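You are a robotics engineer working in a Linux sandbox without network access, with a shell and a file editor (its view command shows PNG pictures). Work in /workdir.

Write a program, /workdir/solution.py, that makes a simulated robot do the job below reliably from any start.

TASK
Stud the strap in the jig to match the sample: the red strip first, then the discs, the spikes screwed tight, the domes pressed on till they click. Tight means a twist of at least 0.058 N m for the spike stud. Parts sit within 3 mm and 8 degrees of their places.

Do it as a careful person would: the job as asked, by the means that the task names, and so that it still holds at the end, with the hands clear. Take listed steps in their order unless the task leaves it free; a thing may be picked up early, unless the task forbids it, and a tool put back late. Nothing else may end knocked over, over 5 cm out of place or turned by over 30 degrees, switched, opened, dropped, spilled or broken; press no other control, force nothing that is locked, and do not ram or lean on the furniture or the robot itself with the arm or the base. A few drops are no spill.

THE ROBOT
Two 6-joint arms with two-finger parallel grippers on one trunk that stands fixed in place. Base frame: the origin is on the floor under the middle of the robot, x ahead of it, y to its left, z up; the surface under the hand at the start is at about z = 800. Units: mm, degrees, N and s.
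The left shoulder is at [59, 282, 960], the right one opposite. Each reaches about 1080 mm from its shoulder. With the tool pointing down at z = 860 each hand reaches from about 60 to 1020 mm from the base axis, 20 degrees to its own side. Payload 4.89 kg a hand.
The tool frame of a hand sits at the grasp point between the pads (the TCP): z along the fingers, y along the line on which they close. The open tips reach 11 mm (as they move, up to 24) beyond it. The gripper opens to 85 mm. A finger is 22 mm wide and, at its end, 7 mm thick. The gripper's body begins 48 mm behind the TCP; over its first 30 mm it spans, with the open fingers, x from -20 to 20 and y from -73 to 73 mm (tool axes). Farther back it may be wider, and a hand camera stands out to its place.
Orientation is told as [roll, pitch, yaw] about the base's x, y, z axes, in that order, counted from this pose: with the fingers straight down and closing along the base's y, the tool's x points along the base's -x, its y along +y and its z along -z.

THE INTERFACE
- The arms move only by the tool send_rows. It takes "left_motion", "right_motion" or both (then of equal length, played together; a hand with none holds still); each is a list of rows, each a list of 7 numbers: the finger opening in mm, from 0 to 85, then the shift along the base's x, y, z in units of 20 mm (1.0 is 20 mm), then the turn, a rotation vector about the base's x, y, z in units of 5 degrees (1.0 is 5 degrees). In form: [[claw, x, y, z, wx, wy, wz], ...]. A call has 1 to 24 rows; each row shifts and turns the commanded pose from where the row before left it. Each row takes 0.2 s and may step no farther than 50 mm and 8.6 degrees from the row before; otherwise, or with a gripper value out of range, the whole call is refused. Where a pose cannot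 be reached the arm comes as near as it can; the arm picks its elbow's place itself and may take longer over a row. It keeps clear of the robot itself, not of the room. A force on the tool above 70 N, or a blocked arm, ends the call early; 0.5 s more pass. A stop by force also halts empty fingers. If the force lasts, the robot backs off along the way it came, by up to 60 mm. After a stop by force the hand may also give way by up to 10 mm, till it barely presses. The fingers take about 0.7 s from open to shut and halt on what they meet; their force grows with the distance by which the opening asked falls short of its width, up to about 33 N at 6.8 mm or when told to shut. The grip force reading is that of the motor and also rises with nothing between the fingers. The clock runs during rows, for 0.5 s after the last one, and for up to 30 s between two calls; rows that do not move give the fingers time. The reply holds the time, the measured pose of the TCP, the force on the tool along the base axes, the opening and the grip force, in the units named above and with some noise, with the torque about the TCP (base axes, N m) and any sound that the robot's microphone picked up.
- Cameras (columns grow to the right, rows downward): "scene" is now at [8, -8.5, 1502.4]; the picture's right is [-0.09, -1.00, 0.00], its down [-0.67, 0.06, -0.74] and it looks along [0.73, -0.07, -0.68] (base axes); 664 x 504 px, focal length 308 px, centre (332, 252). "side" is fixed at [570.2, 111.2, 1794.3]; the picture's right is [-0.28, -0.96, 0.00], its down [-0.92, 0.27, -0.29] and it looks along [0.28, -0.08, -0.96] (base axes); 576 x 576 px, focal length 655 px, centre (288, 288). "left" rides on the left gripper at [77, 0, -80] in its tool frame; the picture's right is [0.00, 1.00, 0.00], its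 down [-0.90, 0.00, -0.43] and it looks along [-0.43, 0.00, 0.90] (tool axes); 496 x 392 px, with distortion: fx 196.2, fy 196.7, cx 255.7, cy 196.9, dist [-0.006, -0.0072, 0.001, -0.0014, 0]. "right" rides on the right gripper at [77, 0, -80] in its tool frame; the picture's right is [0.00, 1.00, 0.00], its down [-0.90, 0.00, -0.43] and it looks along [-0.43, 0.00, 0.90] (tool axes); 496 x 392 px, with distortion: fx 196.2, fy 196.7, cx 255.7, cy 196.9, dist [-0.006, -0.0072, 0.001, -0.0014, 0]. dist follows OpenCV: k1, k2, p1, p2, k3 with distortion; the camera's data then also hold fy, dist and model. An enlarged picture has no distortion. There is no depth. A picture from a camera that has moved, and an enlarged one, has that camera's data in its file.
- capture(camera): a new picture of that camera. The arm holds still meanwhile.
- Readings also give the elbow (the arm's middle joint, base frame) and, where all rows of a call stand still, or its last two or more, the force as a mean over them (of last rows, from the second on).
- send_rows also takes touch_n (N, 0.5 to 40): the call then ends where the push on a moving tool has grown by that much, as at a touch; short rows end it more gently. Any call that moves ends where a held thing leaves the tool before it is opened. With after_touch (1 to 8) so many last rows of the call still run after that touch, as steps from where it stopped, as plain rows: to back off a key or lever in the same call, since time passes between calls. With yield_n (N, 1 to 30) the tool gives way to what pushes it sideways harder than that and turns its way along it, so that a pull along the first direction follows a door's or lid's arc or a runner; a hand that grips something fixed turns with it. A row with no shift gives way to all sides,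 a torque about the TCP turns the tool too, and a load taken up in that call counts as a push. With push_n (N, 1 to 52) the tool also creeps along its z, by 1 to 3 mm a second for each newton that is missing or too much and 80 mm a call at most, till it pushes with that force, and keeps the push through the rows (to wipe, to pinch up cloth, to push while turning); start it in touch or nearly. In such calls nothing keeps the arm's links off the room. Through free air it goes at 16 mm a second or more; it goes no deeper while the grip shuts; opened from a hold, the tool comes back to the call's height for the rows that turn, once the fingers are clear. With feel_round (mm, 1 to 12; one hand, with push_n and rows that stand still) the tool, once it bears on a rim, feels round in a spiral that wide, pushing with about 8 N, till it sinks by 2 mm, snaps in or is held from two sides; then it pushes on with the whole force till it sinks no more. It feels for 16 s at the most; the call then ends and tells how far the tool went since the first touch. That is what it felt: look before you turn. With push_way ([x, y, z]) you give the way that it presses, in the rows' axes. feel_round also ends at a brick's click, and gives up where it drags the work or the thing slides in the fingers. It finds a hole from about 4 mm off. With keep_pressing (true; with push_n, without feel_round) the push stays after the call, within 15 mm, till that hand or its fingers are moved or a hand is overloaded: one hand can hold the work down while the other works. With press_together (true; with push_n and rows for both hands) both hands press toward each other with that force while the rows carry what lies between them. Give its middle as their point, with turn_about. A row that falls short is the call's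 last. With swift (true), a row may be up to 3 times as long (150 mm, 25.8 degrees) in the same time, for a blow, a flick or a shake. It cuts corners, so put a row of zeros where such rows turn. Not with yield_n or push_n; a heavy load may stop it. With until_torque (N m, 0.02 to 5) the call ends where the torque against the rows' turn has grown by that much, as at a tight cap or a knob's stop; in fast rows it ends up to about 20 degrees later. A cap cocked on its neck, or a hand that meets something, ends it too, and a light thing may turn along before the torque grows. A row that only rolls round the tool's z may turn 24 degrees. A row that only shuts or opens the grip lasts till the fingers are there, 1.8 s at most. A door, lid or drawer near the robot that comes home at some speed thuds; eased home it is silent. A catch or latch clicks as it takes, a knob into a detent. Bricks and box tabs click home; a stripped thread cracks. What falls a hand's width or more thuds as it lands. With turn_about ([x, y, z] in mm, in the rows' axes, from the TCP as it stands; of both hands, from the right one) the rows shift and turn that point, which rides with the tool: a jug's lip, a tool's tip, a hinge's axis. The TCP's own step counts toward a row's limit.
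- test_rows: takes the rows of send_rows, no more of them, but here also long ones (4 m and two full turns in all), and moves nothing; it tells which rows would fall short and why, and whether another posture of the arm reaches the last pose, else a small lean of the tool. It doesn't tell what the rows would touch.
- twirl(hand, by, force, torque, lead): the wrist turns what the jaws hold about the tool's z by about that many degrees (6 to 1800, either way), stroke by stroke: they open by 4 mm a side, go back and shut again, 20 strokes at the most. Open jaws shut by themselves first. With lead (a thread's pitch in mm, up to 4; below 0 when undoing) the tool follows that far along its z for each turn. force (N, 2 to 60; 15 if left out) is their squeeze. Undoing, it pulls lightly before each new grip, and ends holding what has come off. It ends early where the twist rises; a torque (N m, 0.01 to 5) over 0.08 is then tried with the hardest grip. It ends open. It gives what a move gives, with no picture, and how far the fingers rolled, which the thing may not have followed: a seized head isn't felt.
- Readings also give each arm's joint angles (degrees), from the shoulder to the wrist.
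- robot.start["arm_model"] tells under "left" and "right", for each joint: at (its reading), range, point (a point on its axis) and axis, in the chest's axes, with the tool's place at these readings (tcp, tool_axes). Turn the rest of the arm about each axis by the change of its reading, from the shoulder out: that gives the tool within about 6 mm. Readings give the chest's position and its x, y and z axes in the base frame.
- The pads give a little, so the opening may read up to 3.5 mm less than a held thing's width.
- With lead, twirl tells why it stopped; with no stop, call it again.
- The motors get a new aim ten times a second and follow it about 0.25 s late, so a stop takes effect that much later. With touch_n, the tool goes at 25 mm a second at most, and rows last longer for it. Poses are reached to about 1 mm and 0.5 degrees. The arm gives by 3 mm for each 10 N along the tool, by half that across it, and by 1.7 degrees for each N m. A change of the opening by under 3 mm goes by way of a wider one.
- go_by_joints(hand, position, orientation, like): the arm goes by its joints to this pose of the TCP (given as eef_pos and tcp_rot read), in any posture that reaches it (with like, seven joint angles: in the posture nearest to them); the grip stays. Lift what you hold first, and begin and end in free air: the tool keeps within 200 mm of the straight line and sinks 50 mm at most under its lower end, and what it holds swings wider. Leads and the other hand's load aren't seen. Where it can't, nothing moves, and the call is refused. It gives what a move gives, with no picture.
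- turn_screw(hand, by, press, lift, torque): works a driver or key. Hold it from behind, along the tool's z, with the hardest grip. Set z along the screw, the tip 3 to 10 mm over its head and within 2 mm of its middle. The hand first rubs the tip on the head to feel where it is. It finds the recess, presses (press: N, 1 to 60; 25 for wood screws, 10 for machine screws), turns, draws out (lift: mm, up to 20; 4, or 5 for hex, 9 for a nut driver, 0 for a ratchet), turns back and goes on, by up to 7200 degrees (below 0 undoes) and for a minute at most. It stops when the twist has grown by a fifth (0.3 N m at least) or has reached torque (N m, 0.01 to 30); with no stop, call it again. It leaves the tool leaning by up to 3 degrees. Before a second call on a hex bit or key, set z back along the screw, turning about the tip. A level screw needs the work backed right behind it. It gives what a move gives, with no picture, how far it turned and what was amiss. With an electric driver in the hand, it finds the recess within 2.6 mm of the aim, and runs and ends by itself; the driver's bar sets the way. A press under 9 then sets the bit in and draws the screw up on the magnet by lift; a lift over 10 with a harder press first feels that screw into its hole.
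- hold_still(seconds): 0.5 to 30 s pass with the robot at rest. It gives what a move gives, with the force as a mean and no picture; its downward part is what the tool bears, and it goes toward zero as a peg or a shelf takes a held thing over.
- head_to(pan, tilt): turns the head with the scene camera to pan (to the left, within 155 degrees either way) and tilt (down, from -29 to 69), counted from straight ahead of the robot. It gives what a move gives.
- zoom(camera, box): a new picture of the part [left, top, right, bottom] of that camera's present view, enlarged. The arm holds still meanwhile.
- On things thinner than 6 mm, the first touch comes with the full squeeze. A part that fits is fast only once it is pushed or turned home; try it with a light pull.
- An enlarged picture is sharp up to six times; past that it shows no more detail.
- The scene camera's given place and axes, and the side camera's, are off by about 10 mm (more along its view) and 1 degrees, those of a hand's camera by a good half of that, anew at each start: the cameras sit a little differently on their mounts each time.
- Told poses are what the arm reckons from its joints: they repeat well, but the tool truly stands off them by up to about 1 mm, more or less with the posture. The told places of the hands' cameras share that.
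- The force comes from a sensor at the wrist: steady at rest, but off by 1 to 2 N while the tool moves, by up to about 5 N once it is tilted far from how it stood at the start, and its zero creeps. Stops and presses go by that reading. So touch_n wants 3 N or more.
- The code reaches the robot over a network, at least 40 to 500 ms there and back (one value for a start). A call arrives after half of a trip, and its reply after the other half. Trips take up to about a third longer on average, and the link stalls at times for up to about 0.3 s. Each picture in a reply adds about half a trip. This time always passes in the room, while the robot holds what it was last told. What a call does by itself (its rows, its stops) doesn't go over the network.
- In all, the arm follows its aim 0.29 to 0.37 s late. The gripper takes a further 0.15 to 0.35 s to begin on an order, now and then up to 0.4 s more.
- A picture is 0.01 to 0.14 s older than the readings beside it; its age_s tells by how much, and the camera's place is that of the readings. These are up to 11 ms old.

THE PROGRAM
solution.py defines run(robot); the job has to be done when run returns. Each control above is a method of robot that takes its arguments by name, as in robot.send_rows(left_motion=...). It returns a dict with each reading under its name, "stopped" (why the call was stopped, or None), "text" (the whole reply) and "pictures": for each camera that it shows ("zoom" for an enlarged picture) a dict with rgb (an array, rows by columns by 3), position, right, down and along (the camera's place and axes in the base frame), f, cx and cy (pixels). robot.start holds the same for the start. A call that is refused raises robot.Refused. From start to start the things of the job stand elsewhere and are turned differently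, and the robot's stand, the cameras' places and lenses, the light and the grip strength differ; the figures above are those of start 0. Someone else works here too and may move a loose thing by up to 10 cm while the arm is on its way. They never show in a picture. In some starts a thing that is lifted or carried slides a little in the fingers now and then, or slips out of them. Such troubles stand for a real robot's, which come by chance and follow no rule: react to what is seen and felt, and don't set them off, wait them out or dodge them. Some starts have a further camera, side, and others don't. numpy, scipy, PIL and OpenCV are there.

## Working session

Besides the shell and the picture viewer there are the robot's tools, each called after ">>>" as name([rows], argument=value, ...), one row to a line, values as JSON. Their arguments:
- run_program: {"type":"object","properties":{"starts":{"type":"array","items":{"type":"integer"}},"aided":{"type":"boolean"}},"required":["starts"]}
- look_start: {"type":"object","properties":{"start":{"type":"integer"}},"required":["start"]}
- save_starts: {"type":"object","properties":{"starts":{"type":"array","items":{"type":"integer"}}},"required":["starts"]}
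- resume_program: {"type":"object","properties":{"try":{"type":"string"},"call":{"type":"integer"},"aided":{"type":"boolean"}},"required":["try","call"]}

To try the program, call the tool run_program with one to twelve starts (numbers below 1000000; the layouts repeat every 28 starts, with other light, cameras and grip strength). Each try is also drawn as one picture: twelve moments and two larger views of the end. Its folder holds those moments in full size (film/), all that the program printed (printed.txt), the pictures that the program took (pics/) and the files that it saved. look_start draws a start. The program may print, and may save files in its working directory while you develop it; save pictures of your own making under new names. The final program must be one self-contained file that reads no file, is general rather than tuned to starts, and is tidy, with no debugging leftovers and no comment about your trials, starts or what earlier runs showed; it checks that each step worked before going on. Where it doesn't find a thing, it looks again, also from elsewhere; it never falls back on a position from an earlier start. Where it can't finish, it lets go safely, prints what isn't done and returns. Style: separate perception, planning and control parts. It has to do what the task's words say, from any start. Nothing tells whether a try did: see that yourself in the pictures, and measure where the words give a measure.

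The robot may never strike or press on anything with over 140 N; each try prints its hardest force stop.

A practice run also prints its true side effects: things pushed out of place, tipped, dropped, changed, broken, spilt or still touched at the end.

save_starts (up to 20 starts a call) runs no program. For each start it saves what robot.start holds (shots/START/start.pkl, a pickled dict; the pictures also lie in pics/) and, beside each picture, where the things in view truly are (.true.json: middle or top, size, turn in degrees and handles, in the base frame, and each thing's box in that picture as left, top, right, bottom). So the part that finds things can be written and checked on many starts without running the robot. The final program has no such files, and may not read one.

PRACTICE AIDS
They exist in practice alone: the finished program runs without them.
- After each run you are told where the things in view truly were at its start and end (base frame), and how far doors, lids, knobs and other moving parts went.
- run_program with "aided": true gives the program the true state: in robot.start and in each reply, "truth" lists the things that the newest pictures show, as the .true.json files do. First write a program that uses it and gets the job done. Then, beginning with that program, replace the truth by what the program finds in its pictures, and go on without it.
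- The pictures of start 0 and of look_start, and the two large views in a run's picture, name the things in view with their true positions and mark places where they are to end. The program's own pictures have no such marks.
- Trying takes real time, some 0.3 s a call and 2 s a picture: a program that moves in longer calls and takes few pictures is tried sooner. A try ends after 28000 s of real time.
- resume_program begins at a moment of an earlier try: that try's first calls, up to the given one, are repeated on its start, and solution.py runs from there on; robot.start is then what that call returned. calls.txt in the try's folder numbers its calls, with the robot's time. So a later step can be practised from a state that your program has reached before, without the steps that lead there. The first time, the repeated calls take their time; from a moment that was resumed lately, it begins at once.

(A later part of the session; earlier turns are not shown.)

```bash
cd /workdir && ls && wc -l src/* && cat build.sh && cat src/a_head.py src/b_shapes.py
```

```text
__pycache__
all_truth.txt
ba0.py
build.sh
data
dev.py
hooks.py
kin0.py
lib0.py
lib1.py
lib2.py
mont.py
pics
prep.py
runs
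shots
solution.py
src
src_old
start0
t1.py
t10.py
t11.py
t2.py
t3.py
t4.py
t5.py
t6.py
t7.py
t8.py
t9.py
v
x_short.py
  104 src/a_head.py
  161 src/b_shapes.py
  371 src/c_percep.py
  421 src/d_plan.py
  201 src/e_control.py
  513 src/f_job.py
 1771 total
#!/bin/bash
# build.sh [extra.py ...] : development build; build.sh final : the plain program
cd /workdir
if [ "$1" = final ]; then cat src/*.py > solution.py; else cat src/*.py hooks.py "$@" > solution.py; fi
python3 -c "import ast;ast.parse(open('solution.py').read())" && python3 -c "import solution"
"""Stud the strap in the jig to match the sample.

Perception finds the parts by fitting their outlines to pictures of the hand
cameras, planning picks arm poses within reach, and control moves the hands.
The job at the end of the file ties the three together and checks each step.
Units are mm, degrees and N, in the robot's base frame unless said otherwise.
"""
import itertools
from dataclasses import dataclass, field
from functools import cached_property, lru_cache

import cv2
import numpy as np
from scipy.optimize import least_squares
from scipy.spatial.transform import Rotation

X_AXIS, Y_AXIS, UP = np.eye(3)


class Setback(Exception):
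    """A step did not work out; the message says how."""


# ---------------------------------------------------------------- geometry

def unit(vector):
    return np.asarray(vector, float) / np.linalg.norm(vector)


def flat(vector):
    """The horizontal part of a vector."""
    return np.array([vector[0], vector[1], 0.0])


def gap(a, b):
    """Horizontal distance between two points."""
    return float(np.hypot(a[0] - b[0], a[1] - b[1]))


def turn(axis, degrees):
    return Rotation.from_rotvec(unit(axis) * degrees, degrees=True).as_matrix()


def turn_by(rotation_vector):
    return Rotation.from_rotvec(rotation_vector, degrees=True).as_matrix()


def turn_between(start, end):
    """Rotation vector that takes one orientation to another."""
    return Rotation.from_matrix(end @ start.T).as_rotvec(degrees=True)


def bearing(vector):
    return float(np.degrees(np.arctan2(vector[1], vector[0])))


def direction(heading, tilt=90.0):
    """Unit vector that is tilted from the vertical toward a heading."""
    h, t = np.radians([heading, tilt])
    return np.array([np.sin(t) * np.cos(h), np.sin(t) * np.sin(h), np.cos(t)])


def angle_between(a, b):
    return float(np.degrees(np.arccos(np.clip(unit(a) @ unit(b), -1, 1))))


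def upright(heading=0.0, tilt=0.0):
    """Axes whose z is direction(heading, tilt)."""
    return turn(UP, heading) @ turn(Y_AXIS, tilt)


@dataclass(frozen=True, eq=False)
class Pose:
    """An origin and three axes (the columns)."""
    origin: np.ndarray
    axes: np.ndarray = field(default_factory=lambda: np.eye(3))

    @property
    def z(self):
        return self.axes[:, 2]

    @property
    def tilt(self):
        return angle_between(self.z, UP)

    def to_world(self, points):
        return np.asarray(points, float) @ self.axes.T + self.origin

    def to_local(self, points):
        return (np.asarray(points, float) - self.origin) @ self.axes

    def inverse(self):
        return Pose(-self.origin @ self.axes, self.axes.T)

    def shifted(self, offset):
        return Pose(self.origin + offset, self.axes)

    def turned(self, rotation, pivot):
        return Pose(pivot + rotation @ (self.origin - pivot), rotation @ self.axes)

    def __matmul__(self, other):
        return Pose(self.to_world(other.origin), self.axes @ other.axes)


# ---------------------------------------------------------------- the things
# The board's frame lies on its face under the middle post: x along the strap, z up.

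TABLE_HEIGHT = 800.0    # roughly; it is measured
PITCH = 34.0
POST_OFFSETS = [PITCH * k for k in range(-3, 4)]
BOARD_HALF = np.array([305.0, 118.0])
BOARD_THICKNESS = 8.7
STRAP_TOP = 4.0
REST_HEIGHT = 8.0       # of the rests that hold the strip and the discs ready
STRIP_REST = np.array([0.0, 80.0, REST_HEIGHT])
DISC_RESTS = [np.array([x, y, REST_HEIGHT]) for x in (200.0, 260.0) for y in (40.0, -35.0)]
SAMPLE = np.array([0.0, -90.0, 1.2])
STUD_AREA = np.array([-250.0, -30.0, 0.0])
THREAD_ENTRY = 1.0      # a spike sinks this far over its post before the thread takes
THREAD_PITCH = 0.7
TIGHT_TWIST = 0.058     # N m


def ring(radius, height, count=40):
    angles = np.arange(count) * 2 * np.pi / count
    return np.column_stack([radius * np.cos(angles), radius * np.sin(angles), np.full(count, height)])


def box(xs, ys, zs):
    return np.array(list(itertools.product(xs, ys, zs)), float)


def block(x, y, length, width, height):
    return box((x - length / 2, x + length / 2), (y - width / 2, y + width / 2), (-BOARD_THICKNESS, height))


def lathed(profile):
    return np.vstack([ring(radius, height) for radius, height in profile])


@dataclass(frozen=True, eq=False)
class Shape:
    """A body that stands on its origin."""
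    name: str
    hull: np.ndarray
    rims: tuple = ()    # round edges on flat faces: centre, radius, +1 on top or -1 underneath
    wall: float = 0.0   # height of the straight sides, by which it is gripped
    pieces: tuple = ()  # convex pieces whose outlines show in a picture, if not the whole hull

    @cached_property
    def height(self):
        return float(self.hull[:, 2].max())

    @cached_property
    def width(self):
        return float(np.ptp(self.hull[:, 1]))

    def middle(self, pose):
        return pose.origin + pose.z * self.height / 2

    def lowest(self, pose):
        return float(pose.to_world(self.hull)[:, 2].min())

    def resting(self, point, axes):
        """The pose with these axes whose middle is over a point of the ground."""
        pose = Pose(point - axes[:, 2] * self.height / 2, axes)
        return pose.shifted(UP * (point[2] - self.lowest(pose)))


def posts(heights, offsets=(0.0,)):
    """Posts that stand in a row."""
    feet = [X_AXIS * offset for offset in offsets]
    pieces = tuple(foot + lathed([(2.0, 0.0), (2.0, h - 1.8), (1.05, h)]) for foot, h in zip(feet, heights))
    return Shape("post", np.vstack(pieces), tuple((foot + UP * h, 1.05, 1) for foot, h in zip(feet, heights)), 0.0, pieces)


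BORE = ((np.zeros(3), 2.25, -1),)
DOME_CAP = [(7.1 * np.cos(a), 7.9 + 5.8 * np.sin(a)) for a in np.linspace(0, 1.5, 7)]
SPIKE = Shape("spike", lathed([(6.1, 0.0), (6.1, 10.0), (1.5, 24.4), (0.7, 26.0)]), BORE, 10.0)
DOME = Shape("dome", lathed([(7.1, 0.0)] + DOME_CAP), BORE, 8.0)
DISC = Shape("disc", lathed([(11.7, 0.0), (11.7, 3.0), (10.2, 4.0)]), ((UP * 4.0, 2.75, 1),), 3.0)
STRIP = Shape("strip", box((-120, 120), (-15, 15), (0, 3)),
              tuple((np.array([x, 0.0, 3.0]), 2.75, 1) for x in POST_OFFSETS), 3.0,
              (box((-120, 120), (-15, 15), [3]),))
STUDS = (SPIKE, DOME)
POST_TOP = {SPIKE: 16.0, DOME: 13.0}    # of the post that takes such a stud

# The ways in which a loose part can rest: its tilts, and how many headings to try for each.
REST_POSES = {SPIKE: ((0, 1), (8, 8), (90, 28), (107, 28)), DOME: ((0, 1), (90, 16), (180, 1)), DISC: ((0, 1),)}

# What is fixed on the board: jig, clamps, rests and the sample's card, strap and strip.
FIXTURES = ([block(0, 0, *(2 * BOARD_HALF), 0.0), block(0, 0, 312, 56, STRAP_TOP)]
            + [block(x, 0, 26, 24, 10.0) for x in (-144, 144)]
            + [block(x, 0, 15, 56, 6.0) for x in (-149, 149)]
            + [block(x, STRIP_REST[1], 7, 25, REST_HEIGHT) for x in (-85, 85)]
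            + [ring(7.0, 0.0) + rest for rest in DISC_RESTS]
            + [block(0, -80, 300, 66, SAMPLE[2]), block(*SAMPLE[:2], 280, 42, 5.2), block(*SAMPLE[:2], 240, 30, 8.2)])
# Room that is left to the tools which stand beyond the board's far end.
TOOL_CORNER = [block(470, 0, 280, 400, 70.0), block(530, 0, 160, 400, 125.0)]

# How things look from above: patches (x, y, length, width, colour), the later over the earlier.
DARK, WOOD, RED, WHITE = (60, 56, 54), (180, 140, 98), (180, 70, 65), (230, 228, 220)
BOARD_PLAN = [(0, 0, 660, 286, DARK), (0, 0, *(2 * BOARD_HALF), WOOD), (0, 0, 290, 42, DARK), (0, -80, 300, 66, WHITE),
              (*SAMPLE[:2], 280, 42, DARK), (*SAMPLE[:2], 240, 30, RED), (*STRIP_REST[:2], 240, 30, RED)]
STRIP_PLAN = [(0, 0, 264, 54, WOOD), (0, 0, 240, 30, RED)]
HUES = {"red": 0.0, "brass": 48.0, "teal": 180.0}


@dataclass(eq=False)
class Part:
    """A thing where it was last seen, and how clearly it was seen there."""
    shape: Shape
    pose: Pose
    score: float = 1.0
    colour: str = ""

    @property
    def middle(self):
        return self.shape.middle(self.pose)

    @property
    def hull(self):
        return self.pose.to_world(self.shape.hull)


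@dataclass(eq=False)
class Seat(Part):
    """Where a part is to end, and how far the post stands out there before it does."""
    stub: float = 0.0
    filled: bool = False


# ---------------------------------------------------------------- the hand's shape

TOOL_DOWN = np.diag([-1.0, 1.0, -1.0])
PAD_HALF_WIDTH = 11.0
WIDE_OPEN = 85.0


def tool_axes(heading, lean=0.0):
    """The camera looks along the heading; a positive lean points the fingers that way too."""
    return upright(heading, -lean) @ TOOL_DOWN


def fingertip(opening):
    """How far the fingertips reach beyond the TCP."""
    return float(np.sqrt(57.0 ** 2 - (opening / 2 - 5.5) ** 2) - 32.7)


def finger_boxes(opening):
    """Ranges of x, y and z in the tool frame: pad, finger and linkage on either side."""
    half, tip = opening / 2, fingertip(opening)
    one_side = [((-11, 11), (half, half + 7.5), (tip - 38, tip)),
                ((-11, 11), (half + 7.5, half + 15), (tip - 38, tip - 14)),
                ((-20, 20), (half + 3, half + 33), (-78, tip - 36))]
    return one_side + [(xs, (-ys[1], -ys[0]), zs) for xs, ys, zs in one_side]


BODY_BOXES = [((-20, 20), (-50, 50), (-78, -48)),        # palm
              ((-38, 38), (-38, 38), (-200, -78)),       # motor and flange
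              ((-58, -36), (-20, 20), (-130, -82)),      # box on its back
              ((62, 100), (-16, 16), (-112, -74)),       # camera
              ((-50, 50), (-50, 50), (-300, -200))]      # wrist
```

```bash
cd /workdir && cat src/c_percep.py
```

```text
# ---------------------------------------------------------------- perception

class Picture:
    """A picture without distortion, and where its camera was."""

    def __init__(self, data, mount_error=Pose(np.zeros(3)), height_error=0.0):
        self.rgb = np.ascontiguousarray(data["rgb"][..., :3])
        self.focal = float(data["f"])
        self.centre = np.array([data["cx"], data["cy"]]) - 0.5
        axes = Rotation.from_matrix(np.column_stack([data["right"], data["down"], data["along"]]))
        self.told = Pose(np.array(data["position"], float) - UP * height_error, axes.as_matrix())
        self.camera = self.told @ mount_error
        self._edge_fields = {}

    def project(self, points):
        local = self.camera.to_local(points)
        return local[..., :2] / np.maximum(local[..., 2:], 1.0) * self.focal + self.centre

    def rays(self, pixels):
        slopes = (pixels - self.centre) / self.focal
        rays = np.concatenate([slopes, np.ones_like(slopes[..., :1])], -1) @ self.camera.axes.T
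        return rays / np.linalg.norm(rays, axis=-1, keepdims=True)

    def on_level(self, pixels, z):
        """Where the rays of pixels meet a horizontal plane."""
        rays = self.rays(np.asarray(pixels, float))
        return self.camera.origin + rays * (z - self.camera.origin[2]) / np.minimum(rays[..., 2:], -1e-3)

    def scale(self, point):
        """Pixels for each mm at a point."""
        return self.focal / max(self.camera.to_local(point)[2], 1.0)

    def contains(self, pixels, margin=0):
        size = np.array(self.rgb.shape[1::-1])
        return np.all((pixels >= margin) & (pixels <= size - 1 - margin), axis=-1)

    def sample(self, pixels, image=None):
        pixels = np.asarray(pixels, np.float32)
        return cv2.remap(self.smooth if image is None else image, pixels[..., 0], pixels[..., 1],
                         cv2.INTER_LINEAR, borderMode=cv2.BORDER_REPLICATE)

    @cached_property
    def smooth(self):
        return cv2.GaussianBlur(self.rgb.astype(np.float32), (0, 0), 0.8)

    def edge_field(self, spread=0.0):
        """Crisp edges as complex numbers: twice their normal's angle, nearly whatever their contrast."""
        spread = round(spread * 2) / 2
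        if spread not in self._edge_fields:
            if spread:
                sharp = self.edge_field()
                blurred = cv2.GaussianBlur(np.dstack([sharp.real, sharp.imag]), (0, 0), spread)
                edges = (blurred[..., 0] + 1j * blurred[..., 1]) * np.hypot(1.0, spread / 1.5)
            else:
                gradient = cv2.Scharr(self.smooth, -1, 1, 0) / 32 + 1j * cv2.Scharr(self.smooth, -1, 0, 1) / 32
                energy = (np.abs(gradient) ** 2).sum(-1)
                edges = (gradient ** 2).sum(-1) / (energy + 2 * cv2.GaussianBlur(energy, (0, 0), 3.5) + 0.3)
            self._edge_fields[spread] = edges.astype(np.complex64)
        return self._edge_fields[spread]


def resample_loop(points, pixels, step):
    """Evenly spaced points of a closed curve, with their normals in the picture."""
    points, pixels = np.vstack([points, points[:1]]), np.vstack([pixels, pixels[:1]])
    sides = np.diff(pixels, axis=0)
    lengths = np.hypot(*sides.T) + 1e-9
    ends = np.cumsum(lengths)
    count = max(int(ends[-1] / step), 6)
    along = (np.arange(count) + 0.5) * ends[-1] / count
    side = np.searchsorted(ends, along)
    back = ((ends[side] - along) / lengths[side])[:, None]
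    return points[side + 1] * (1 - back) + points[side] * back, sides[side, ::-1] * [1, -1] / lengths[side, None]


def outline(shape, pose, picture, step):
    """Points on the edges that a shape shows in a picture (about step mm apart), and their normals."""
    step *= picture.scale(pose.origin)
    loops = []
    for piece in shape.pieces or (shape.hull,):
        points = pose.to_world(piece)
        pixels = picture.project(points)
        order = cv2.convexHull(pixels.astype(np.float32), returnPoints=False)[:, 0]
        loops.append(resample_loop(points[order], pixels[order], step))
    sight = unit(pose.to_local(picture.camera.origin))
    for centre, radius, side in shape.rims:
        if side * sight[2] > 0.3:
            rim = pose.to_world(centre + ring(radius, 0.0, 24))
            loops.append(resample_loop(rim, picture.project(rim), step / 2))
    return tuple(np.vstack(part) for part in zip(*loops))


def edge_weights(normals):
    """What an edge field is multiplied with to tell how well it agrees with these normals."""
    return ((normals[:, 0] - 1j * normals[:, 1]) ** 2).astype(np.complex64)


def agreement(shape, pose, pictures):
    """For each picture, how much of the outline lies on edges: about 0 by chance, 0.5 at best."""
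    scores = []
    for picture in pictures:
        points, normals = outline(shape, pose, picture, 0.7)
        pixels = picture.project(points)
        keep = picture.contains(pixels, 2)
        if keep.sum() < 0.25 * len(keep):
            scores.append(0.0)
            continue
        columns, rows = np.rint(pixels[keep]).astype(int).T
        scores.append(float((picture.edge_field(0.5)[rows, columns] * edge_weights(normals[keep])).real.mean()))
    return np.array(scores)


def agreement_map(shape, pose, pictures, shifts, spread):
    """The mean agreement for many small shifts of one pose, tolerant by spread mm."""
    total = np.zeros(len(shifts))
    middle = shape.middle(pose)
    for picture in pictures:
        points, normals = outline(shape, pose, picture, 2.2 * spread)
        edges = picture.edge_field(spread * picture.scale(middle))
        offsets = np.rint(picture.project(points) - picture.project(middle)).astype(np.int32)
        centres = np.rint(picture.project(middle + shifts)).astype(np.int32)
        columns, rows = (centres[:, None, k] + offsets[:, k] for k in (0, 1))
        inside = (columns >= 0) & (columns < edges.shape[1]) & (rows >= 0) & (rows < edges.shape[0])
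        values = edges.take(rows * edges.shape[1] + columns, mode="clip") * inside
        total += (values @ edge_weights(normals)).real / max(len(points), 1)
    return total / len(pictures)


def nearest_edges(picture, pixels, normals, reach):
    """How far along each normal the nearest clear edge lies (pixels), and how clear it is."""
    steps = np.arange(-np.ceil(reach) - 1.5, np.ceil(reach) + 1.6, 0.5)
    line = pixels[:, None] + steps[None, :, None] * normals[:, None]
    tangents = (normals[:, ::-1] * [1, -1])[:, None]
    profile = sum(picture.sample(line + k * tangents) for k in (-1.2, 0.0, 1.2)) / 3
    slope = np.linalg.norm(profile[:, 2:] - profile[:, :-2], axis=-1)
    before, here, after, offsets = slope[:, :-2], slope[:, 1:-1], slope[:, 2:], steps[2:-2]
    merit = np.sqrt(here) * ((here >= before) & (here > after)) * np.exp(-(offsets / reach) ** 2)
    best = np.arange(len(pixels)), merit.argmax(1)
    fraction = (before[best] - after[best]) / np.minimum(2 * (before[best] + after[best] - 2 * here[best]), -1e-6)
    clarity = (merit[best] > 0) * here[best] / (here[best] + 3.0)
    return offsets[best[1]] + 0.5 * np.clip(fraction, -0.5, 0.5), clarity


def fit_outline(shape, pose, pictures, freedom, reaches=(1.2, 0.9, 0.7, 0.5, 0.4, 0.3)):
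    """Move a pose until its outline lies on the pictures' edges.

    freedom tells how far it may well be off: three shifts (mm) and three turns (degrees).
    """
    stiffness = np.diag(1.0 / np.maximum(freedom, 1e-3) ** 2)
    moved = np.zeros(6)
    for reach in reaches:
        pivot = shape.middle(pose)
        normal_matrix, pull = stiffness.copy(), -stiffness @ moved
        for picture in pictures:
            scale = picture.scale(pivot)
            points, normals = outline(shape, pose, picture, max(0.5, 1.5 / scale))
            pixels = picture.project(points)
            offsets, clarity = nearest_edges(picture, pixels, normals, max(reach * scale, 1.5))
            clarity = clarity * picture.contains(pixels, 4)
            by_shift = np.column_stack([((picture.project(points + 0.1 * axis) - pixels) * normals).sum(1)
                                        for axis in np.eye(3)]) / (0.1 * scale)
            slopes = np.hstack([by_shift, np.radians(np.cross(points - pivot, by_shift))])
            offsets = offsets / scale
            weights = clarity / (1 + (offsets / (0.5 * reach)) ** 2) / 0.3 ** 2
            normal_matrix += slopes.T @ (slopes * weights[:, None])
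            pull += slopes.T @ (weights * offsets)
        step = np.linalg.solve(normal_matrix, pull)
        moved += step
        pose = pose.turned(turn_by(step[3:]), pivot).shifted(step[:3])
    return pose


def grid(half, step, heights=(0.0,)):
    """Shifts that cover a square."""
    line = np.arange(-half, half + 1e-6, step)
    return np.array(list(itertools.product(line, line, heights)))


def rest_axes(shape):
    return [upright(360.0 * k / count, tilt) for tilt, count in REST_POSES[shape] for k in range(count)]


def refine_part(shape, pose, pictures):
    pose = fit_outline(shape, pose, pictures, (2, 2, 1, 8, 8, 15), (1.6, 1.3, 1.0, 0.8, 0.6, 0.5, 0.4, 0.3))
    return Part(shape, pose, float(agreement(shape, pose, pictures).mean()))


def apart(sightings, distance):
    """The best sightings, no two of them closer than the distance."""
    kept = []
    for sighting in sorted(sightings, key=lambda s: -s.score):
        if all(gap(sighting.middle, other.middle) > distance for other in kept):
            kept.append(sighting)
    return kept


def search_parts(shapes, pictures, centre, half, ground, most):
    """Parts that rest in a square, likeliest first; ground gives the height under points."""
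    tiles = int(np.ceil(half / 24))
    reach = half / tiles
    guesses = []
    for offset in grid(half - reach, 2 * reach):
        places = centre + offset + grid(reach, 1.0)
        places[:, 2] = ground(places)
        anchor = np.append((centre + offset)[:2], places[:, 2].mean())
        for shape in shapes:
            for axes in rest_axes(shape):
                pose = shape.resting(anchor, axes)
                scores = agreement_map(shape, pose, pictures, places - anchor, 0.7)
                for _ in range(2):
                    best = scores.argmax()
                    guesses.append(Part(shape, pose.shifted(places[best] - anchor), scores[best]))
                    scores[np.linalg.norm(places - places[best], axis=1) < 10] = -1
    refined = []
    for spot in apart(guesses, 9)[:most]:
        for shape in shapes:
            rivals = [g for g in guesses if g.shape is shape and gap(g.middle, spot.middle) <= 9]
            rivals.sort(key=lambda g: -g.score)
            refined += [refine_part(shape, rival.pose, pictures) for rival in rivals[:3]]
    return apart(refined, 10)




def find_near(shape, pose, pictures, half, freedom, yaws=(0.0,), heights=(0.0,)):
    """The shape where it is found within a square around a pose."""
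    spread = max(half / 12, 0.4)
    shifts, best = grid(half, spread, heights), (-np.inf, pose)
    for yaw in yaws:
        turned = pose.turned(turn(UP, yaw), pose.origin)
        scores = agreement_map(shape, turned, pictures, shifts, spread)
        if scores.max() > best[0]:
            best = scores.max(), turned.shifted(shifts[scores.argmax()])
    pose = fit_outline(shape, best[1], pictures, freedom, np.geomspace(3 * spread, 0.3, 7))
    return Part(shape, pose, float(agreement(shape, pose, pictures).mean()))


def find_in_hand(shape, pose, picture):
    """A held part near a pose; both the pose and the camera's are given in the tool frame."""
    shifts, best = np.outer(np.arange(-10, 10.1, 0.4), X_AXIS), (-np.inf, pose)
    for tilt in np.arange(-20.0, 20.1, 1.0 if shape is STRIP else 5.0):
        turned = pose.turned(turn(Y_AXIS, tilt), pose.to_world(UP * shape.wall / 2))
        scores = agreement_map(shape, turned, [picture], shifts, 0.5) - 0.003 * (abs(tilt) + np.abs(shifts[:, 0]))
        if scores.max() > best[0]:
            best = scores.max(), turned.shifted(shifts[scores.argmax()])
    pose = fit_outline(shape, best[1], [picture], (1.0, 0.7, 0.05, 1.0, 2.0, 1.0))
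    return Part(shape, pose, float(agreement(shape, pose, [picture])[0]))


def colour_at(points, pictures):
    """The name of the commonest colour at some points."""
    colours = np.vstack([picture.sample(picture.project(points)[None])[0] for picture in pictures])
    hue, saturation, _ = cv2.cvtColor(colours[None] / 255, cv2.COLOR_RGB2HSV)[0].T
    distances = np.abs((hue[:, None] - list(HUES.values()) + 180) % 360 - 180)
    return list(HUES)[np.bincount(distances.argmin(1), saturation, len(HUES)).argmax()]


def disc_colour(pose, pictures):
    return colour_at(pose.to_world(ring(8.6, DISC.height)), pictures)


def read_post(foot, pictures):
    """The parts that the sample has at one post, from its strip upward."""
    pictures = [picture for picture in pictures if picture.contains(picture.project(foot.origin), 14 * picture.scale(foot.origin))]
    if not pictures:
        raise Setback("the sample was not wholly in view")
    colour, parts = disc_colour(foot, pictures), []
    if colour != "red":
        parts.append(Part(DISC, foot, colour=colour))
        foot = foot.shifted(UP * DISC.height)
    studs = [find_near(shape, foot, pictures, 4, (1, 1, 1, 1, 1, 1)) for shape in STUDS]
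    return parts + [max(studs, key=lambda stud: stud.score)]


def plan_view(picture, centre, half, cell):
    """A picture redrawn as seen from above on a level square, and which cells it covers."""
    line = np.arange(-half, half + 1e-6, cell)
    places = centre + np.dstack([*np.meshgrid(line, line), np.zeros((len(line),) * 2)])
    pixels = picture.project(places)
    blur = max(0.4 * cell * picture.scale(centre), 0.4)
    view = picture.sample(pixels, cv2.GaussianBlur(picture.rgb.astype(np.float32), (0, 0), blur))
    return view, picture.contains(pixels), places


def match_plan(patches, picture, centre, half, cell, headings, ignore=None):
    """Where a plan of coloured patches lies on the level of the centre: its pose and how well it fits."""
    size = np.array(patches[0][2:4])
    view, covered, places = plan_view(picture, centre, half + np.hypot(*size) / 2, cell)
    if ignore is not None:
        covered &= ~ignore(places)
    view[~covered] = np.median(view[covered], axis=0)
    line = np.arange(-np.hypot(*size) // (2 * cell) + 1, np.hypot(*size) // (2 * cell)) * cell
    best = (-1.0, None)
    for heading in headings:
        local = np.dstack(np.meshgrid(line, line)) @ upright(heading)[:2, :2]
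        plan, inside = np.zeros((len(line), len(line), 3), np.float32), (np.abs(local) <= size / 2).all(-1)
        for x, y, length, width, colour in patches:
            plan[(np.abs(local - (x, y)) <= (length / 2, width / 2)).all(-1)] = colour
        scores = np.nan_to_num(cv2.matchTemplate(view, plan, cv2.TM_CCOEFF_NORMED, mask=inside.astype(np.float32)), posinf=0)
        _, score, _, (column, row) = cv2.minMaxLoc(scores)
        if score > best[0]:
            best = score, Pose(places[row + len(line) // 2, column + len(line) // 2], upright(heading))
    return best[1], best[0]


def texture_view(picture, centre):
    """The ground around a point as seen from above, with its contrast evened out."""
    view, covered, places = plan_view(picture, centre, 100, 0.4)
    detail = view.mean(-1) - cv2.GaussianBlur(view.mean(-1), (0, 0), 8)
    detail /= np.sqrt(cv2.GaussianBlur(detail ** 2, (0, 0), 16) + 9)
    return detail, cv2.erode(covered.astype(np.uint8), np.ones((25, 25)), borderValue=0), places


def peak_offset(before, here, after):
    return (before - after) / np.minimum(2 * (before + after - 2 * here), -1e-6)


def track_marks(pictures, centre, patch=12, reach=36):
    """The pixels at which the pictures show the same marks on the ground; NaN where one does not."""
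    first, covered, places = texture_view(pictures[0], centre)
    marks = cv2.goodFeaturesToTrack(first, 300, 0.05, 12, mask=covered, blockSize=9)
    marks = np.zeros((0, 2), int) if marks is None else marks.reshape(-1, 2).astype(int)
    tracks = np.full((len(pictures), len(marks), 2), np.nan)
    for track, picture in zip(tracks, pictures):
        detail, covered, _ = texture_view(picture, centre)
        detail, covered = np.pad(detail, patch + reach), np.pad(covered, reach)
        for index, (x, y) in enumerate(marks):
            window = detail[y:y + 2 * (patch + reach) + 1, x:x + 2 * (patch + reach) + 1]
            scores = cv2.matchTemplate(window, first[y - patch:y + patch + 1, x - patch:x + patch + 1], cv2.TM_CCOEFF_NORMED)
            _, best, _, (u, v) = cv2.minMaxLoc(scores)
            if best < 0.75 or not (0 < u < 2 * reach and 0 < v < 2 * reach and covered[y + v, x + u]):
                continue
            offset = np.array([u + peak_offset(*scores[v, u - 1:u + 2]), v + peak_offset(*scores[v - 1:v + 2, u]), reach])
            scores[max(v - 4, 0):v + 5, max(u - 4, 0):u + 5] = 0
            if scores.max() < best - 0.1:
                track[index] = picture.project(places[y, x] + 0.4 * (offset - reach))
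    return tracks[:, np.isfinite(tracks[..., 0]).sum(0) >= 4]


def triangulate(pictures, tracks):
    """The points that tracks show, and by how many pixels each picture misses them."""
    seen = np.isfinite(tracks[..., :1])
    rays = np.array([picture.rays(pixels) for picture, pixels in zip(pictures, np.nan_to_num(tracks))])
    across = (np.eye(3) - rays[..., :, None] * rays[..., None, :]) * seen[..., None]
    pull = np.einsum("vnij,vj->ni", across, [picture.camera.origin for picture in pictures])
    points = np.linalg.solve(across.sum(0), pull[..., None])[..., 0]
    return points, np.nan_to_num([picture.project(points) for picture in pictures] - tracks)


def calibrate(pictures, centre):
    """How a hand's camera sits off its told place, and the table's height as it then shows."""
    tracks = track_marks(pictures, centre)

    def mount_error(values):
        return Pose(values[:3], turn_by(values[3:]))

    def seen_with(values):
        for picture in pictures:
            picture.camera = picture.told @ mount_error(values)
        return triangulate(pictures, tracks)

    values = np.zeros(6)
    for limit in (6.0, 2.0, 1.2, 0.8):
        if tracks.shape[1] >= 15:
            values = least_squares(lambda v: seen_with(v)[1].ravel(), values, loss="soft_l1", f_scale=limit / 3).x
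            tracks = tracks[:, np.linalg.norm(seen_with(values)[1], axis=-1).max(0) < limit]
    if tracks.shape[1] < 15:
        raise Setback("too few marks to calibrate a camera by")
    heights = np.sort(seen_with(values)[0][:, 2])
    return mount_error(values), float(np.median(heights[heights < heights[len(heights) // 8] + 2.5]))
```

```bash
cd /workdir && cat src/d_plan.py
```

```text
# ---------------------------------------------------------------- planning

ROLL_LIMIT = 168.0      # of the last joint, a little inside its range
REACH_MARGIN = 3.0
STEEPEST_LEAN = 60.0
STANDS_UP_FROM = 14.0   # a stud let go at this tilt rocks upright
APPROACH_ROOM = 10.0    # the fingers open this much wider than a part to take it
RELEASE_ROOM = 7.0      # and this much to let it go
EVERY_HEADING = np.arange(0.0, 360.0, 15.0)


class Arm:
    """Closed-form inverse kinematics of one arm, elbow and wrist up."""

    def __init__(self, start, side):
        model = start["arm_model"][side]
        points, axes = np.array(model["point"]), np.array(model["axis"])
        in_plane = points - np.outer(points @ axes[1], axes[1])
        self.side = side
        self.base = np.array(start["chest position"]) + points[0]
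        self.sense = float(np.sign(axes[0][2]))
        self.upper_arm = np.linalg.norm(in_plane[3] - in_plane[1])
        self.forearm = np.linalg.norm(in_plane[4] - in_plane[3])
        self.side_step = (points[5] - points[0]) @ axes[1]
        self.wrist_link = np.linalg.norm(np.cross(points[6] - points[5], axes[6]))
        self.hand_length = abs((np.array(model["tcp"]) - points[5]) @ axes[6])

    def _wrist(self, tool):
        """The end of the forearm from the shoulder (out, up), and the direction of the link after it."""
        centre = tool.origin - self.hand_length * tool.z - self.base
        swing = np.arctan2(centre[1], centre[0]) - np.arcsin(self.side_step / max(np.hypot(*centre[:2]), 200.0))
        out = np.array([np.cos(swing), np.sin(swing), 0.0])
        x, y, z = tool.z
        link = unit([-z * out[0], -z * out[1], x * out[0] + y * out[1]])
        end = centre - self.wrist_link * link
        return np.array([end @ out, end[2]]), link

    def slack(self, tool):
        """How much farther the arm could stretch."""
        return float(self.upper_arm + self.forearm - np.linalg.norm(self._wrist(tool)[0]))

    def roll(self, tool):
        """The last joint's angle, counted in the sense that tightens a screw."""
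        link = self._wrist(tool)[1] @ tool.axes
        return float(np.degrees(np.arctan2(link[1], -link[0])))

    def with_roll(self, tool, roll):
        return Pose(tool.origin, tool.axes @ turn(UP, roll - self.roll(tool)))

    def wrist_height(self, tool):
        return float(self.base[2] + self._wrist(tool)[0][1])

    def reaches(self, tool):
        return self.slack(tool) >= REACH_MARGIN and abs(self.roll(tool)) <= ROLL_LIMIT

    def stretched(self, tool, most=45.0, pivot=24.0):
        """The pose leant outward, about a point of its axis, as little as brings it within reach, or None."""
        axis, pivot = np.cross(flat(tool.origin - self.base), UP), tool.to_world(UP * pivot)
        for lean in np.arange(0.0, most + 0.1, 0.5):
            leant = tool.turned(turn(axis, lean), pivot)
            if self.slack(leant) >= REACH_MARGIN:
                return leant
        return None

    def outward(self, point):
        return bearing(point - self.base)


def box_surface(ranges, step):
    lines = [np.linspace(low, high, int(np.ceil((high - low) / step)) + 1) for low, high in ranges]
    points = box(*lines)
    return points[((points == points.min(0)) | (points == points.max(0))).any(1)]


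@lru_cache(maxsize=None)
def hand_surface(opening):
    """Points all over the hand, in the tool frame."""
    fingers = [box_surface(ranges, 4.0 if ranges[0][1] < 15 else 8.0) for ranges in finger_boxes(opening)]
    return np.vstack(fingers + [box_surface(ranges, 10.0 if ranges[2][0] > -250 else 25.0) for ranges in BODY_BOXES])


class Terrain:
    """A map of how high things stand on and around the board."""
    HALF = np.array([640, 440])

    def __init__(self, board, parts=(), margin=0):
        self.board = board
        self.heights = np.full(2 * self.HALF[::-1], -BOARD_THICKNESS, np.float32)
        hulls = FIXTURES + TOOL_CORNER + [board.to_local(part.hull) for part in parts]
        for hull in sorted(hulls, key=lambda points: points[:, 2].max()):
            corners = cv2.convexHull(np.rint(hull[:, :2] + self.HALF).astype(np.int32))
            cv2.fillConvexPoly(self.heights, corners, float(hull[:, 2].max()))
        if margin:
            self.heights = cv2.dilate(self.heights, cv2.getStructuringElement(cv2.MORPH_ELLIPSE, (2 * margin + 1,) * 2))

    def _cells(self, points):
        cells = np.rint(self.board.to_local(points)[..., :2] + self.HALF).astype(int).clip(0, 2 * self.HALF - 1)
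        return cells[..., 1], cells[..., 0]

    def height(self, points):
        return self.board.origin[2] + self.heights[self._cells(points)]

    @cached_property
    def _open_radii(self):
        return cv2.distanceTransform((np.abs(self.heights) < 0.5).astype(np.uint8), cv2.DIST_L2, 5)

    def open_radius(self, points):
        """How far the board's face is bare around points."""
        return self._open_radii[self._cells(points)]

    def clearance(self, tool, opening, load=None):
        """How far the hand could sink. Beside the board its bulk keeps high, as anything may stand there."""
        local = hand_surface(round(opening))
        if load is not None:
            local = np.vstack([local, load])
        points = tool.to_world(local)
        heights = self.height(points)
        beside = heights < self.board.origin[2] - BOARD_THICKNESS + 0.1
        behind = np.maximum(-local[:, 2] - 10.0, 0.0)
        return float((points[:, 2] - heights - np.where(beside, 0.35 * behind, np.minimum(0.1 * behind, 4.0))).min())


def waypoints(arm, start, goal):
    """Poses from start to goal, one for each row, along which the last joint turns evenly."""
    first, last = arm.roll(start), float(np.clip(arm.roll(goal), -ROLL_LIMIT, ROLL_LIMIT))
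    swing = unit(np.cross(start.z, goal.z) + 1e-9 * X_AXIS) * angle_between(start.z, goal.z)
    count = max(int(np.ceil(np.linalg.norm(goal.origin - start.origin) / 42.0)), 1)
    while True:
        poses = [start]
        for share in np.arange(1, count + 1) / count:
            pose = Pose(start.origin + share * (goal.origin - start.origin), turn_by(share * swing) @ start.axes)
            poses.append(arm.with_roll(arm.stretched(pose) or pose, first + share * (last - first)))
        steps = list(zip(poses, poses[1:]))
        excess = max(max(np.linalg.norm(turn_between(a.axes, b.axes)) / 8.3, np.linalg.norm(b.origin - a.origin) / 48.0)
                     for a, b in steps)
        if excess <= 1.0 or count > 200:
            return poses[1:]
        count = max(int(count * excess), count + 1)


def route(arm, terrain, start, goal, opening, load=None, margin=6.0):
    """The corners of a way to the goal that passes over everything in between."""
    between = [start] + waypoints(arm, start, goal)
    halves = [Pose((a.origin + b.origin) / 2, a.axes) for a, b in zip(between, between[1:])]
    lacking = [(margin - terrain.clearance(pose, opening, load), pose.origin[2]) for pose in between + halves]
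    if max(lacking)[0] <= 0:
        return [goal]
    level = max(lack + z for lack, z in lacking)
    corners = [pose.shifted(UP * (level - pose.origin[2])) for pose in (start, goal) if level > pose.origin[2] + 1.0]
    return corners + [goal]


@dataclass(frozen=True, eq=False)
class Grip:
    """Where a part sits between the pads: its pose in the tool frame."""
    shape: Shape
    pose: Pose

    @classmethod
    def closing_on(cls, part, tool):
        """What becomes of a part when the pads centre and square it."""
        local = tool.inverse() @ part.pose
        if abs(local.z[1]) > 0.7:
            axes, level = turn(UP, -90 * np.sign(local.z[1])) @ turn(Y_AXIS, 90) @ turn(X_AXIS, 180), part.shape.height / 2
        else:
            axes, level = turn(Y_AXIS, np.degrees(np.arctan2(local.z[0], local.z[2]))), part.shape.wall / 2
        return cls(part.shape, Pose(local.to_world(UP * level) * [1, 0, 1] - axes[:, 2] * level, axes))

    def aligned_with(self, seen):
        """The same grip, with the part turned about its own z as a picture shows it."""
        yaw = bearing(self.pose.axes.T @ seen.axes[:, 0])
        return Grip(self.shape, self.pose @ Pose(np.zeros(3), turn(UP, yaw)))

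    @property
    def width(self):
        return self.shape.height if abs(self.pose.z[1]) > 0.7 else self.shape.width

    @cached_property
    def surface(self):
        points = box_surface(((-120, 120), (-15, 15), (0, 3)), 4.0) if self.shape is STRIP else self.shape.hull
        return self.pose.to_world(points)

    @property
    def hold(self):
        """How deep the line of contact lies inside the pads, on average and up to 3 mm."""
        line = self.pose.to_world(np.outer(np.linspace(0, self.shape.wall, 9), UP))
        inside = np.minimum(PAD_HALF_WIDTH - np.abs(line[:, 0]), fingertip(self.width) - line[:, 2])
        return float(inside.clip(0, 3).mean())

    def tool_for(self, foot, heading, tilt=0.0):
        """The tool pose that puts the part's foot there, tilted away from the heading."""
        return Pose(foot, upright(heading, -tilt)) @ self.pose.inverse()

    def fall(self, tilt=0.0):
        """How far the part is above the fingertips when it is tilted so."""
        tool = self.tool_for(np.zeros(3), 0.0, tilt)
        return self.shape.lowest(tool @ self.pose) - lowest_corner(tool, self.width)

    def tool_on(self, spot, heading, tilt=0.0):
        """The tool pose at which the part, or the fingertips under it, meet the ground at a spot."""
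        foot = self.shape.resting(spot, upright(heading, -tilt)).origin
        return self.tool_for(foot + UP * max(self.fall(tilt), 0.0), heading, tilt)


def lowest_corner(tool, opening):
    return float(tool.origin[2] + tool.z[2] * fingertip(opening) - PAD_HALF_WIDTH * abs(tool.axes[2, 0]))


@dataclass(eq=False)
class Pick:
    """A way to take hold of a part."""
    arm: Arm
    tool: Pose
    grip: Grip
    cost: float


@dataclass(eq=False)
class Move:
    """A pick and a putting down: on the seat or, for a new grip, on a spot of the board."""
    pick: Pick
    heading: float
    cost: float
    seat: Seat = None
    spot: np.ndarray = None
    tilt: float = 0.0


def cheapest(options):
    return min(filter(None, options), key=lambda option: option.cost, default=None)


class Planner:
    """Finds the next move for a part among the things that stand around it."""

    def __init__(self, arms, board, part, others):
        self.arms, self.board, self.part = arms, board, part
        self.terrain = Terrain(board, others, margin=1)
        self.roomy = Terrain(board, others, margin=5)

    def direct_move(self, seats):
        """The cheapest move straight to one of the seats, or None."""
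        return cheapest(self._to_seats(self.part, seats) if self.part.pose.tilt < 30 else [])

    def preparing_move(self, seats):
        """The cheapest move to a spot from where the part is easier to seat, or None."""
        return cheapest(self._relaying(seats) if self.part.pose.tilt < 30 else self._standing_up() or self._laying_out())

    @cached_property
    def free_spots(self):
        """Open places on the board, the near and roomy ones first."""
        places = self.board.to_world(box(np.arange(-285, 286, 15), np.arange(-90, 91, 15), [0.0]))
        return sorted(places[self.terrain.open_radius(places) > 16.0], key=self._detour)

    def _detour(self, spot):
        return gap(spot, self.part.middle) + 12 * max(28.0 - float(self.terrain.open_radius(spot)), 0.0)

    def setting_down(self, pick, spot, headings=EVERY_HEADING, tilt=0.0):
        """The cheapest move that puts a part on a spot, or None."""
        moves = []
        for heading in headings:
            cost = self._room(pick.arm, pick.grip.tool_on(spot, heading, tilt), pick.grip.width + RELEASE_ROOM)
            if cost is not None:
                moves.append(Move(pick, heading, pick.cost + cost + self._detour(spot) / 100, None, spot, tilt))
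        return cheapest(moves)

    def _room(self, arm, tool, opening):
        """A cost for a tool pose, or None if it is out of reach or too close to something."""
        if not arm.reaches(tool) or arm.wrist_height(tool) < self.board.origin[2] + 125:
            return None
        if self.terrain.clearance(tool, opening) < -0.6:
            return None
        crowded = self.roomy.clearance(tool, opening + 4) < -1.5
        strained = max(20.0 - arm.slack(tool), 0.0) / 20 + abs(arm.roll(tool)) / 100 + abs(tool.origin[1] - arm.base[1]) / 300
        return 3.0 * crowded + strained

    def _grasp(self, part, heading, lean, tilt, along):
        """The tool pose that holds a part best, if it is to be let go at that tilt."""
        shape, axes, lying = part.shape, tool_axes(heading, lean), part.pose.tilt > 30
        level = shape.lowest(part.pose) + (0.5 if lying else 1.5 if shape in STUDS else -2.0 - min(abs(lean), 20.0) / 14)
        width = Grip.closing_on(part, Pose(part.middle, axes)).width
        waist = part.pose.to_world(UP * (shape.wall if width == shape.width else shape.height) / 2)
        tool = Pose(waist - axes[:, 2] * fingertip(width), axes)
        tool = tool.shifted(UP * (level - lowest_corner(tool, width)))
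        way = direction(heading)

        def merit(offset):
            grip = Grip.closing_on(part, tool.shifted(offset))
            return grip.hold - 0.2 * max(grip.fall(tilt) - 2.0, 0.0) - 0.03 * abs(offset @ way)

        best = (-np.inf, None)
        for hoped, shift in sorted(((merit(way * shift), shift) for shift in np.arange(-10, 10.1, 1.25)), reverse=True):
            if hoped <= best[0]:
                break
            lift = max(0.4 - self.terrain.clearance(tool.shifted(way * (shift + along)), width + APPROACH_ROOM), 0.0)
            best = max(best, (merit(way * shift + UP * lift), tuple(way * shift + UP * lift)))
        tool = tool.shifted(best[1])
        return tool.shifted(way * along), Grip.closing_on(part, tool).hold

    def _pick(self, arm, part, headings, lean, tilt=0.0, along=0.0):
        """The cheapest pick with one of these headings, or None."""
        picks = []
        for heading in headings:
            rough = Pose(part.middle + direction(heading) * along + UP * 15, tool_axes(heading, lean))
            if arm.slack(rough) < -25 or abs(arm.roll(rough)) > ROLL_LIMIT + 5:
                continue
            tool, hold = self._grasp(part, heading, lean, tilt, along)
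            grip = Grip.closing_on(part, tool)
            cost = self._room(arm, tool, grip.width + APPROACH_ROOM)
            if cost is not None and hold > 0.8:
                standing = part.pose.tilt < 30
                askew = standing * abs(np.degrees(part.pose.z @ direction(heading)))
                aside = standing * abs(grip.pose.origin[0]) * (2.0 if part.shape is SPIKE and not lean else 0.1)
                picks.append(Pick(arm, tool, grip, cost + 2 * (3.0 - hold) + askew / 2 + aside + abs(lean) / 5))
        return cheapest(picks)

    def _upright_picks(self, arm, part):
        """Picks of an upright part, with ever more lean."""
        if part.shape is STRIP:
            headings = bearing(part.pose.axes[:, 0]) + np.array([0.0, 180.0])
            choices = [([heading], lean, along) for lean in (0, 10, -10, 20, -20, -30, -40)
                       for along in (0, -25, 25, -50, 50) for heading in headings]
        else:
            ahead = arm.outward(part.middle)
            choices = [(EVERY_HEADING + bearing(self.board.axes[:, 0]), 0, 0)]
            choices += [(ahead + np.arange(-75, 76, 15), lean, 0) for lean in (5, 10, 15, 20, 25)]
            choices += [(ahead + np.array([-140, -120, 120, 140]), lean, 0) for lean in (-30, -40)]
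        return filter(None, (self._pick(arm, part, headings, lean, along=along) for headings, lean, along in choices))

    def _to_seats(self, part, seats):
        moves = []
        for arm in self.arms:
            for pick in itertools.islice(self._upright_picks(arm, part), 1 if part.shape is SPIKE else None):
                if moves and pick.tool.tilt < 180 - 5 * cheapest(moves).cost:
                    break
                moves += filter(None, [self._seating(pick, seat) for seat in seats])
        return moves

    def _seating(self, pick, seat):
        """The cheapest move that puts a part on its seat, or None."""
        arm, grip, foot = pick.arm, pick.grip, seat.pose.origin
        if grip.shape is SPIKE:
            tool = screwing_pose(arm, foot)
            centred = abs(grip.pose.origin[0]) < 1.0 and grip.pose.tilt > 170 and pick.tool.tilt > 179
            cost = pick.cost + abs(foot[1] - arm.base[1]) / 300
            return Move(pick, arm.outward(foot), cost + 2 * (180 - tool.tilt), seat) if tool and centred else None
        moves = []
        for heading in bearing(seat.pose.axes[:, 0]) + (np.array([0.0, 180.0]) if grip.shape is STRIP else EVERY_HEADING):
            tool = grip.tool_for(foot + UP * (max(grip.fall(), 0.0) + 1.0), heading)
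            cost = self._room(arm, tool, grip.width + RELEASE_ROOM)
            swung = grip.shape is STRIP and tool.axes[:, 0] @ pick.tool.axes[:, 0] < 0
            if cost is not None and arm.stretched(tool.shifted(UP * 14), most=1.0):
                moves.append(Move(pick, heading, pick.cost + cost + 20 * swung, seat))
        return cheapest(moves)

    def _relaying(self, seats):
        """Moves to a spot from where a hand can take the part straight to a seat."""
        shape = self.part.shape
        picks = [pick for arm in self.arms for pick in itertools.islice(self._upright_picks(arm, self.part), 3)]
        takers = [arm for arm in self.arms
                  if shape is not SPIKE or any(screwing_pose(arm, seat.pose.origin) for seat in seats)]
        spots = [spot for spot in self.free_spots if any(within_easy_reach(arm, spot) for arm in takers)]
        spots.sort(key=lambda spot: self._detour(spot) + gap(spot, seats[0].pose.origin) / 2)
        for pick in sorted(picks, key=lambda pick: pick.cost) if shape is not STRIP else ():
            for spot in spots:
                move = self.setting_down(pick, spot)
                if move and self._to_seats(Part(shape, Pose(spot)), seats):
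                    return [move]
        return []

    def _tipping_pick(self, arm, part, tilt):
        """A pick from over the tip of a lying stud that lets it be brought to this tilt, or None."""
        lean = max(part.pose.tilt - tilt - STEEPEST_LEAN, 0.0)
        headings = [bearing(-part.pose.z)] if part.pose.tilt < 165 else EVERY_HEADING
        return self._pick(arm, part, headings, lean, tilt) if lean <= 36 else None

    def _standing_up(self):
        moves = []
        for pick in filter(None, (self._tipping_pick(arm, self.part, STANDS_UP_FROM) for arm in self.arms)):
            spots = (spot for spot in self.free_spots if within_easy_reach(pick.arm, spot))
            options = filter(None, (self.setting_down(pick, spot, tilt=STANDS_UP_FROM) for spot in spots))
            moves += itertools.islice(options, 12)
        return moves

    def _laying_out(self):
        """Moves that put a stud on its side where, and pointing so that, it can be stood up."""
        shape, moves = self.part.shape, []
        for arm in self.arms:
            for pick, tilt in itertools.islice(self._lying_picks(arm), 1):
                for spot in self.free_spots:
                    headings = [heading for heading in EVERY_HEADING[::2]
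                                if self._tipping_pick(arm, Part(shape, shape.resting(spot, upright(heading, -tilt))), STANDS_UP_FROM)]
                    move = self.setting_down(pick, spot, headings, tilt)
                    if move:
                        moves.append(move)
                        break
        return moves

    def _lying_picks(self, arm):
        """Picks of a stud that is not upright, each with the tilt at which to lay it down."""
        part, tip = self.part, bearing(self.part.pose.z)
        if part.pose.tilt > 120:
            groups = [[(self._tipping_pick(arm, part, 90.0), 90.0)]]
        else:
            groups = ([(self._pick(arm, part, [tip + around], sign * lean, tilt), tilt)
                       for around, tilt in ((180, 88.0), (0, -88.0), (90, 88.0), (-90, 88.0))
                       for sign in ((1, -1) if lean else (1,))] for lean in (0, 10, 20, 30))
        for group in groups:
            yield from sorted((option for option in group if option[0]),
                              key=lambda option: option[0].cost + 5 * (option[0].grip.width != part.shape.width))


def within_easy_reach(arm, spot):
    return arm.slack(Pose(spot + UP * 26, TOOL_DOWN)) > 12


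def screwing_pose(arm, foot):
    """The tool over a spike on its post, as near to upright as the reach allows, or None."""
    return arm.stretched(Pose(foot + UP * 31, tool_axes(arm.outward(foot))), most=2.5)
```

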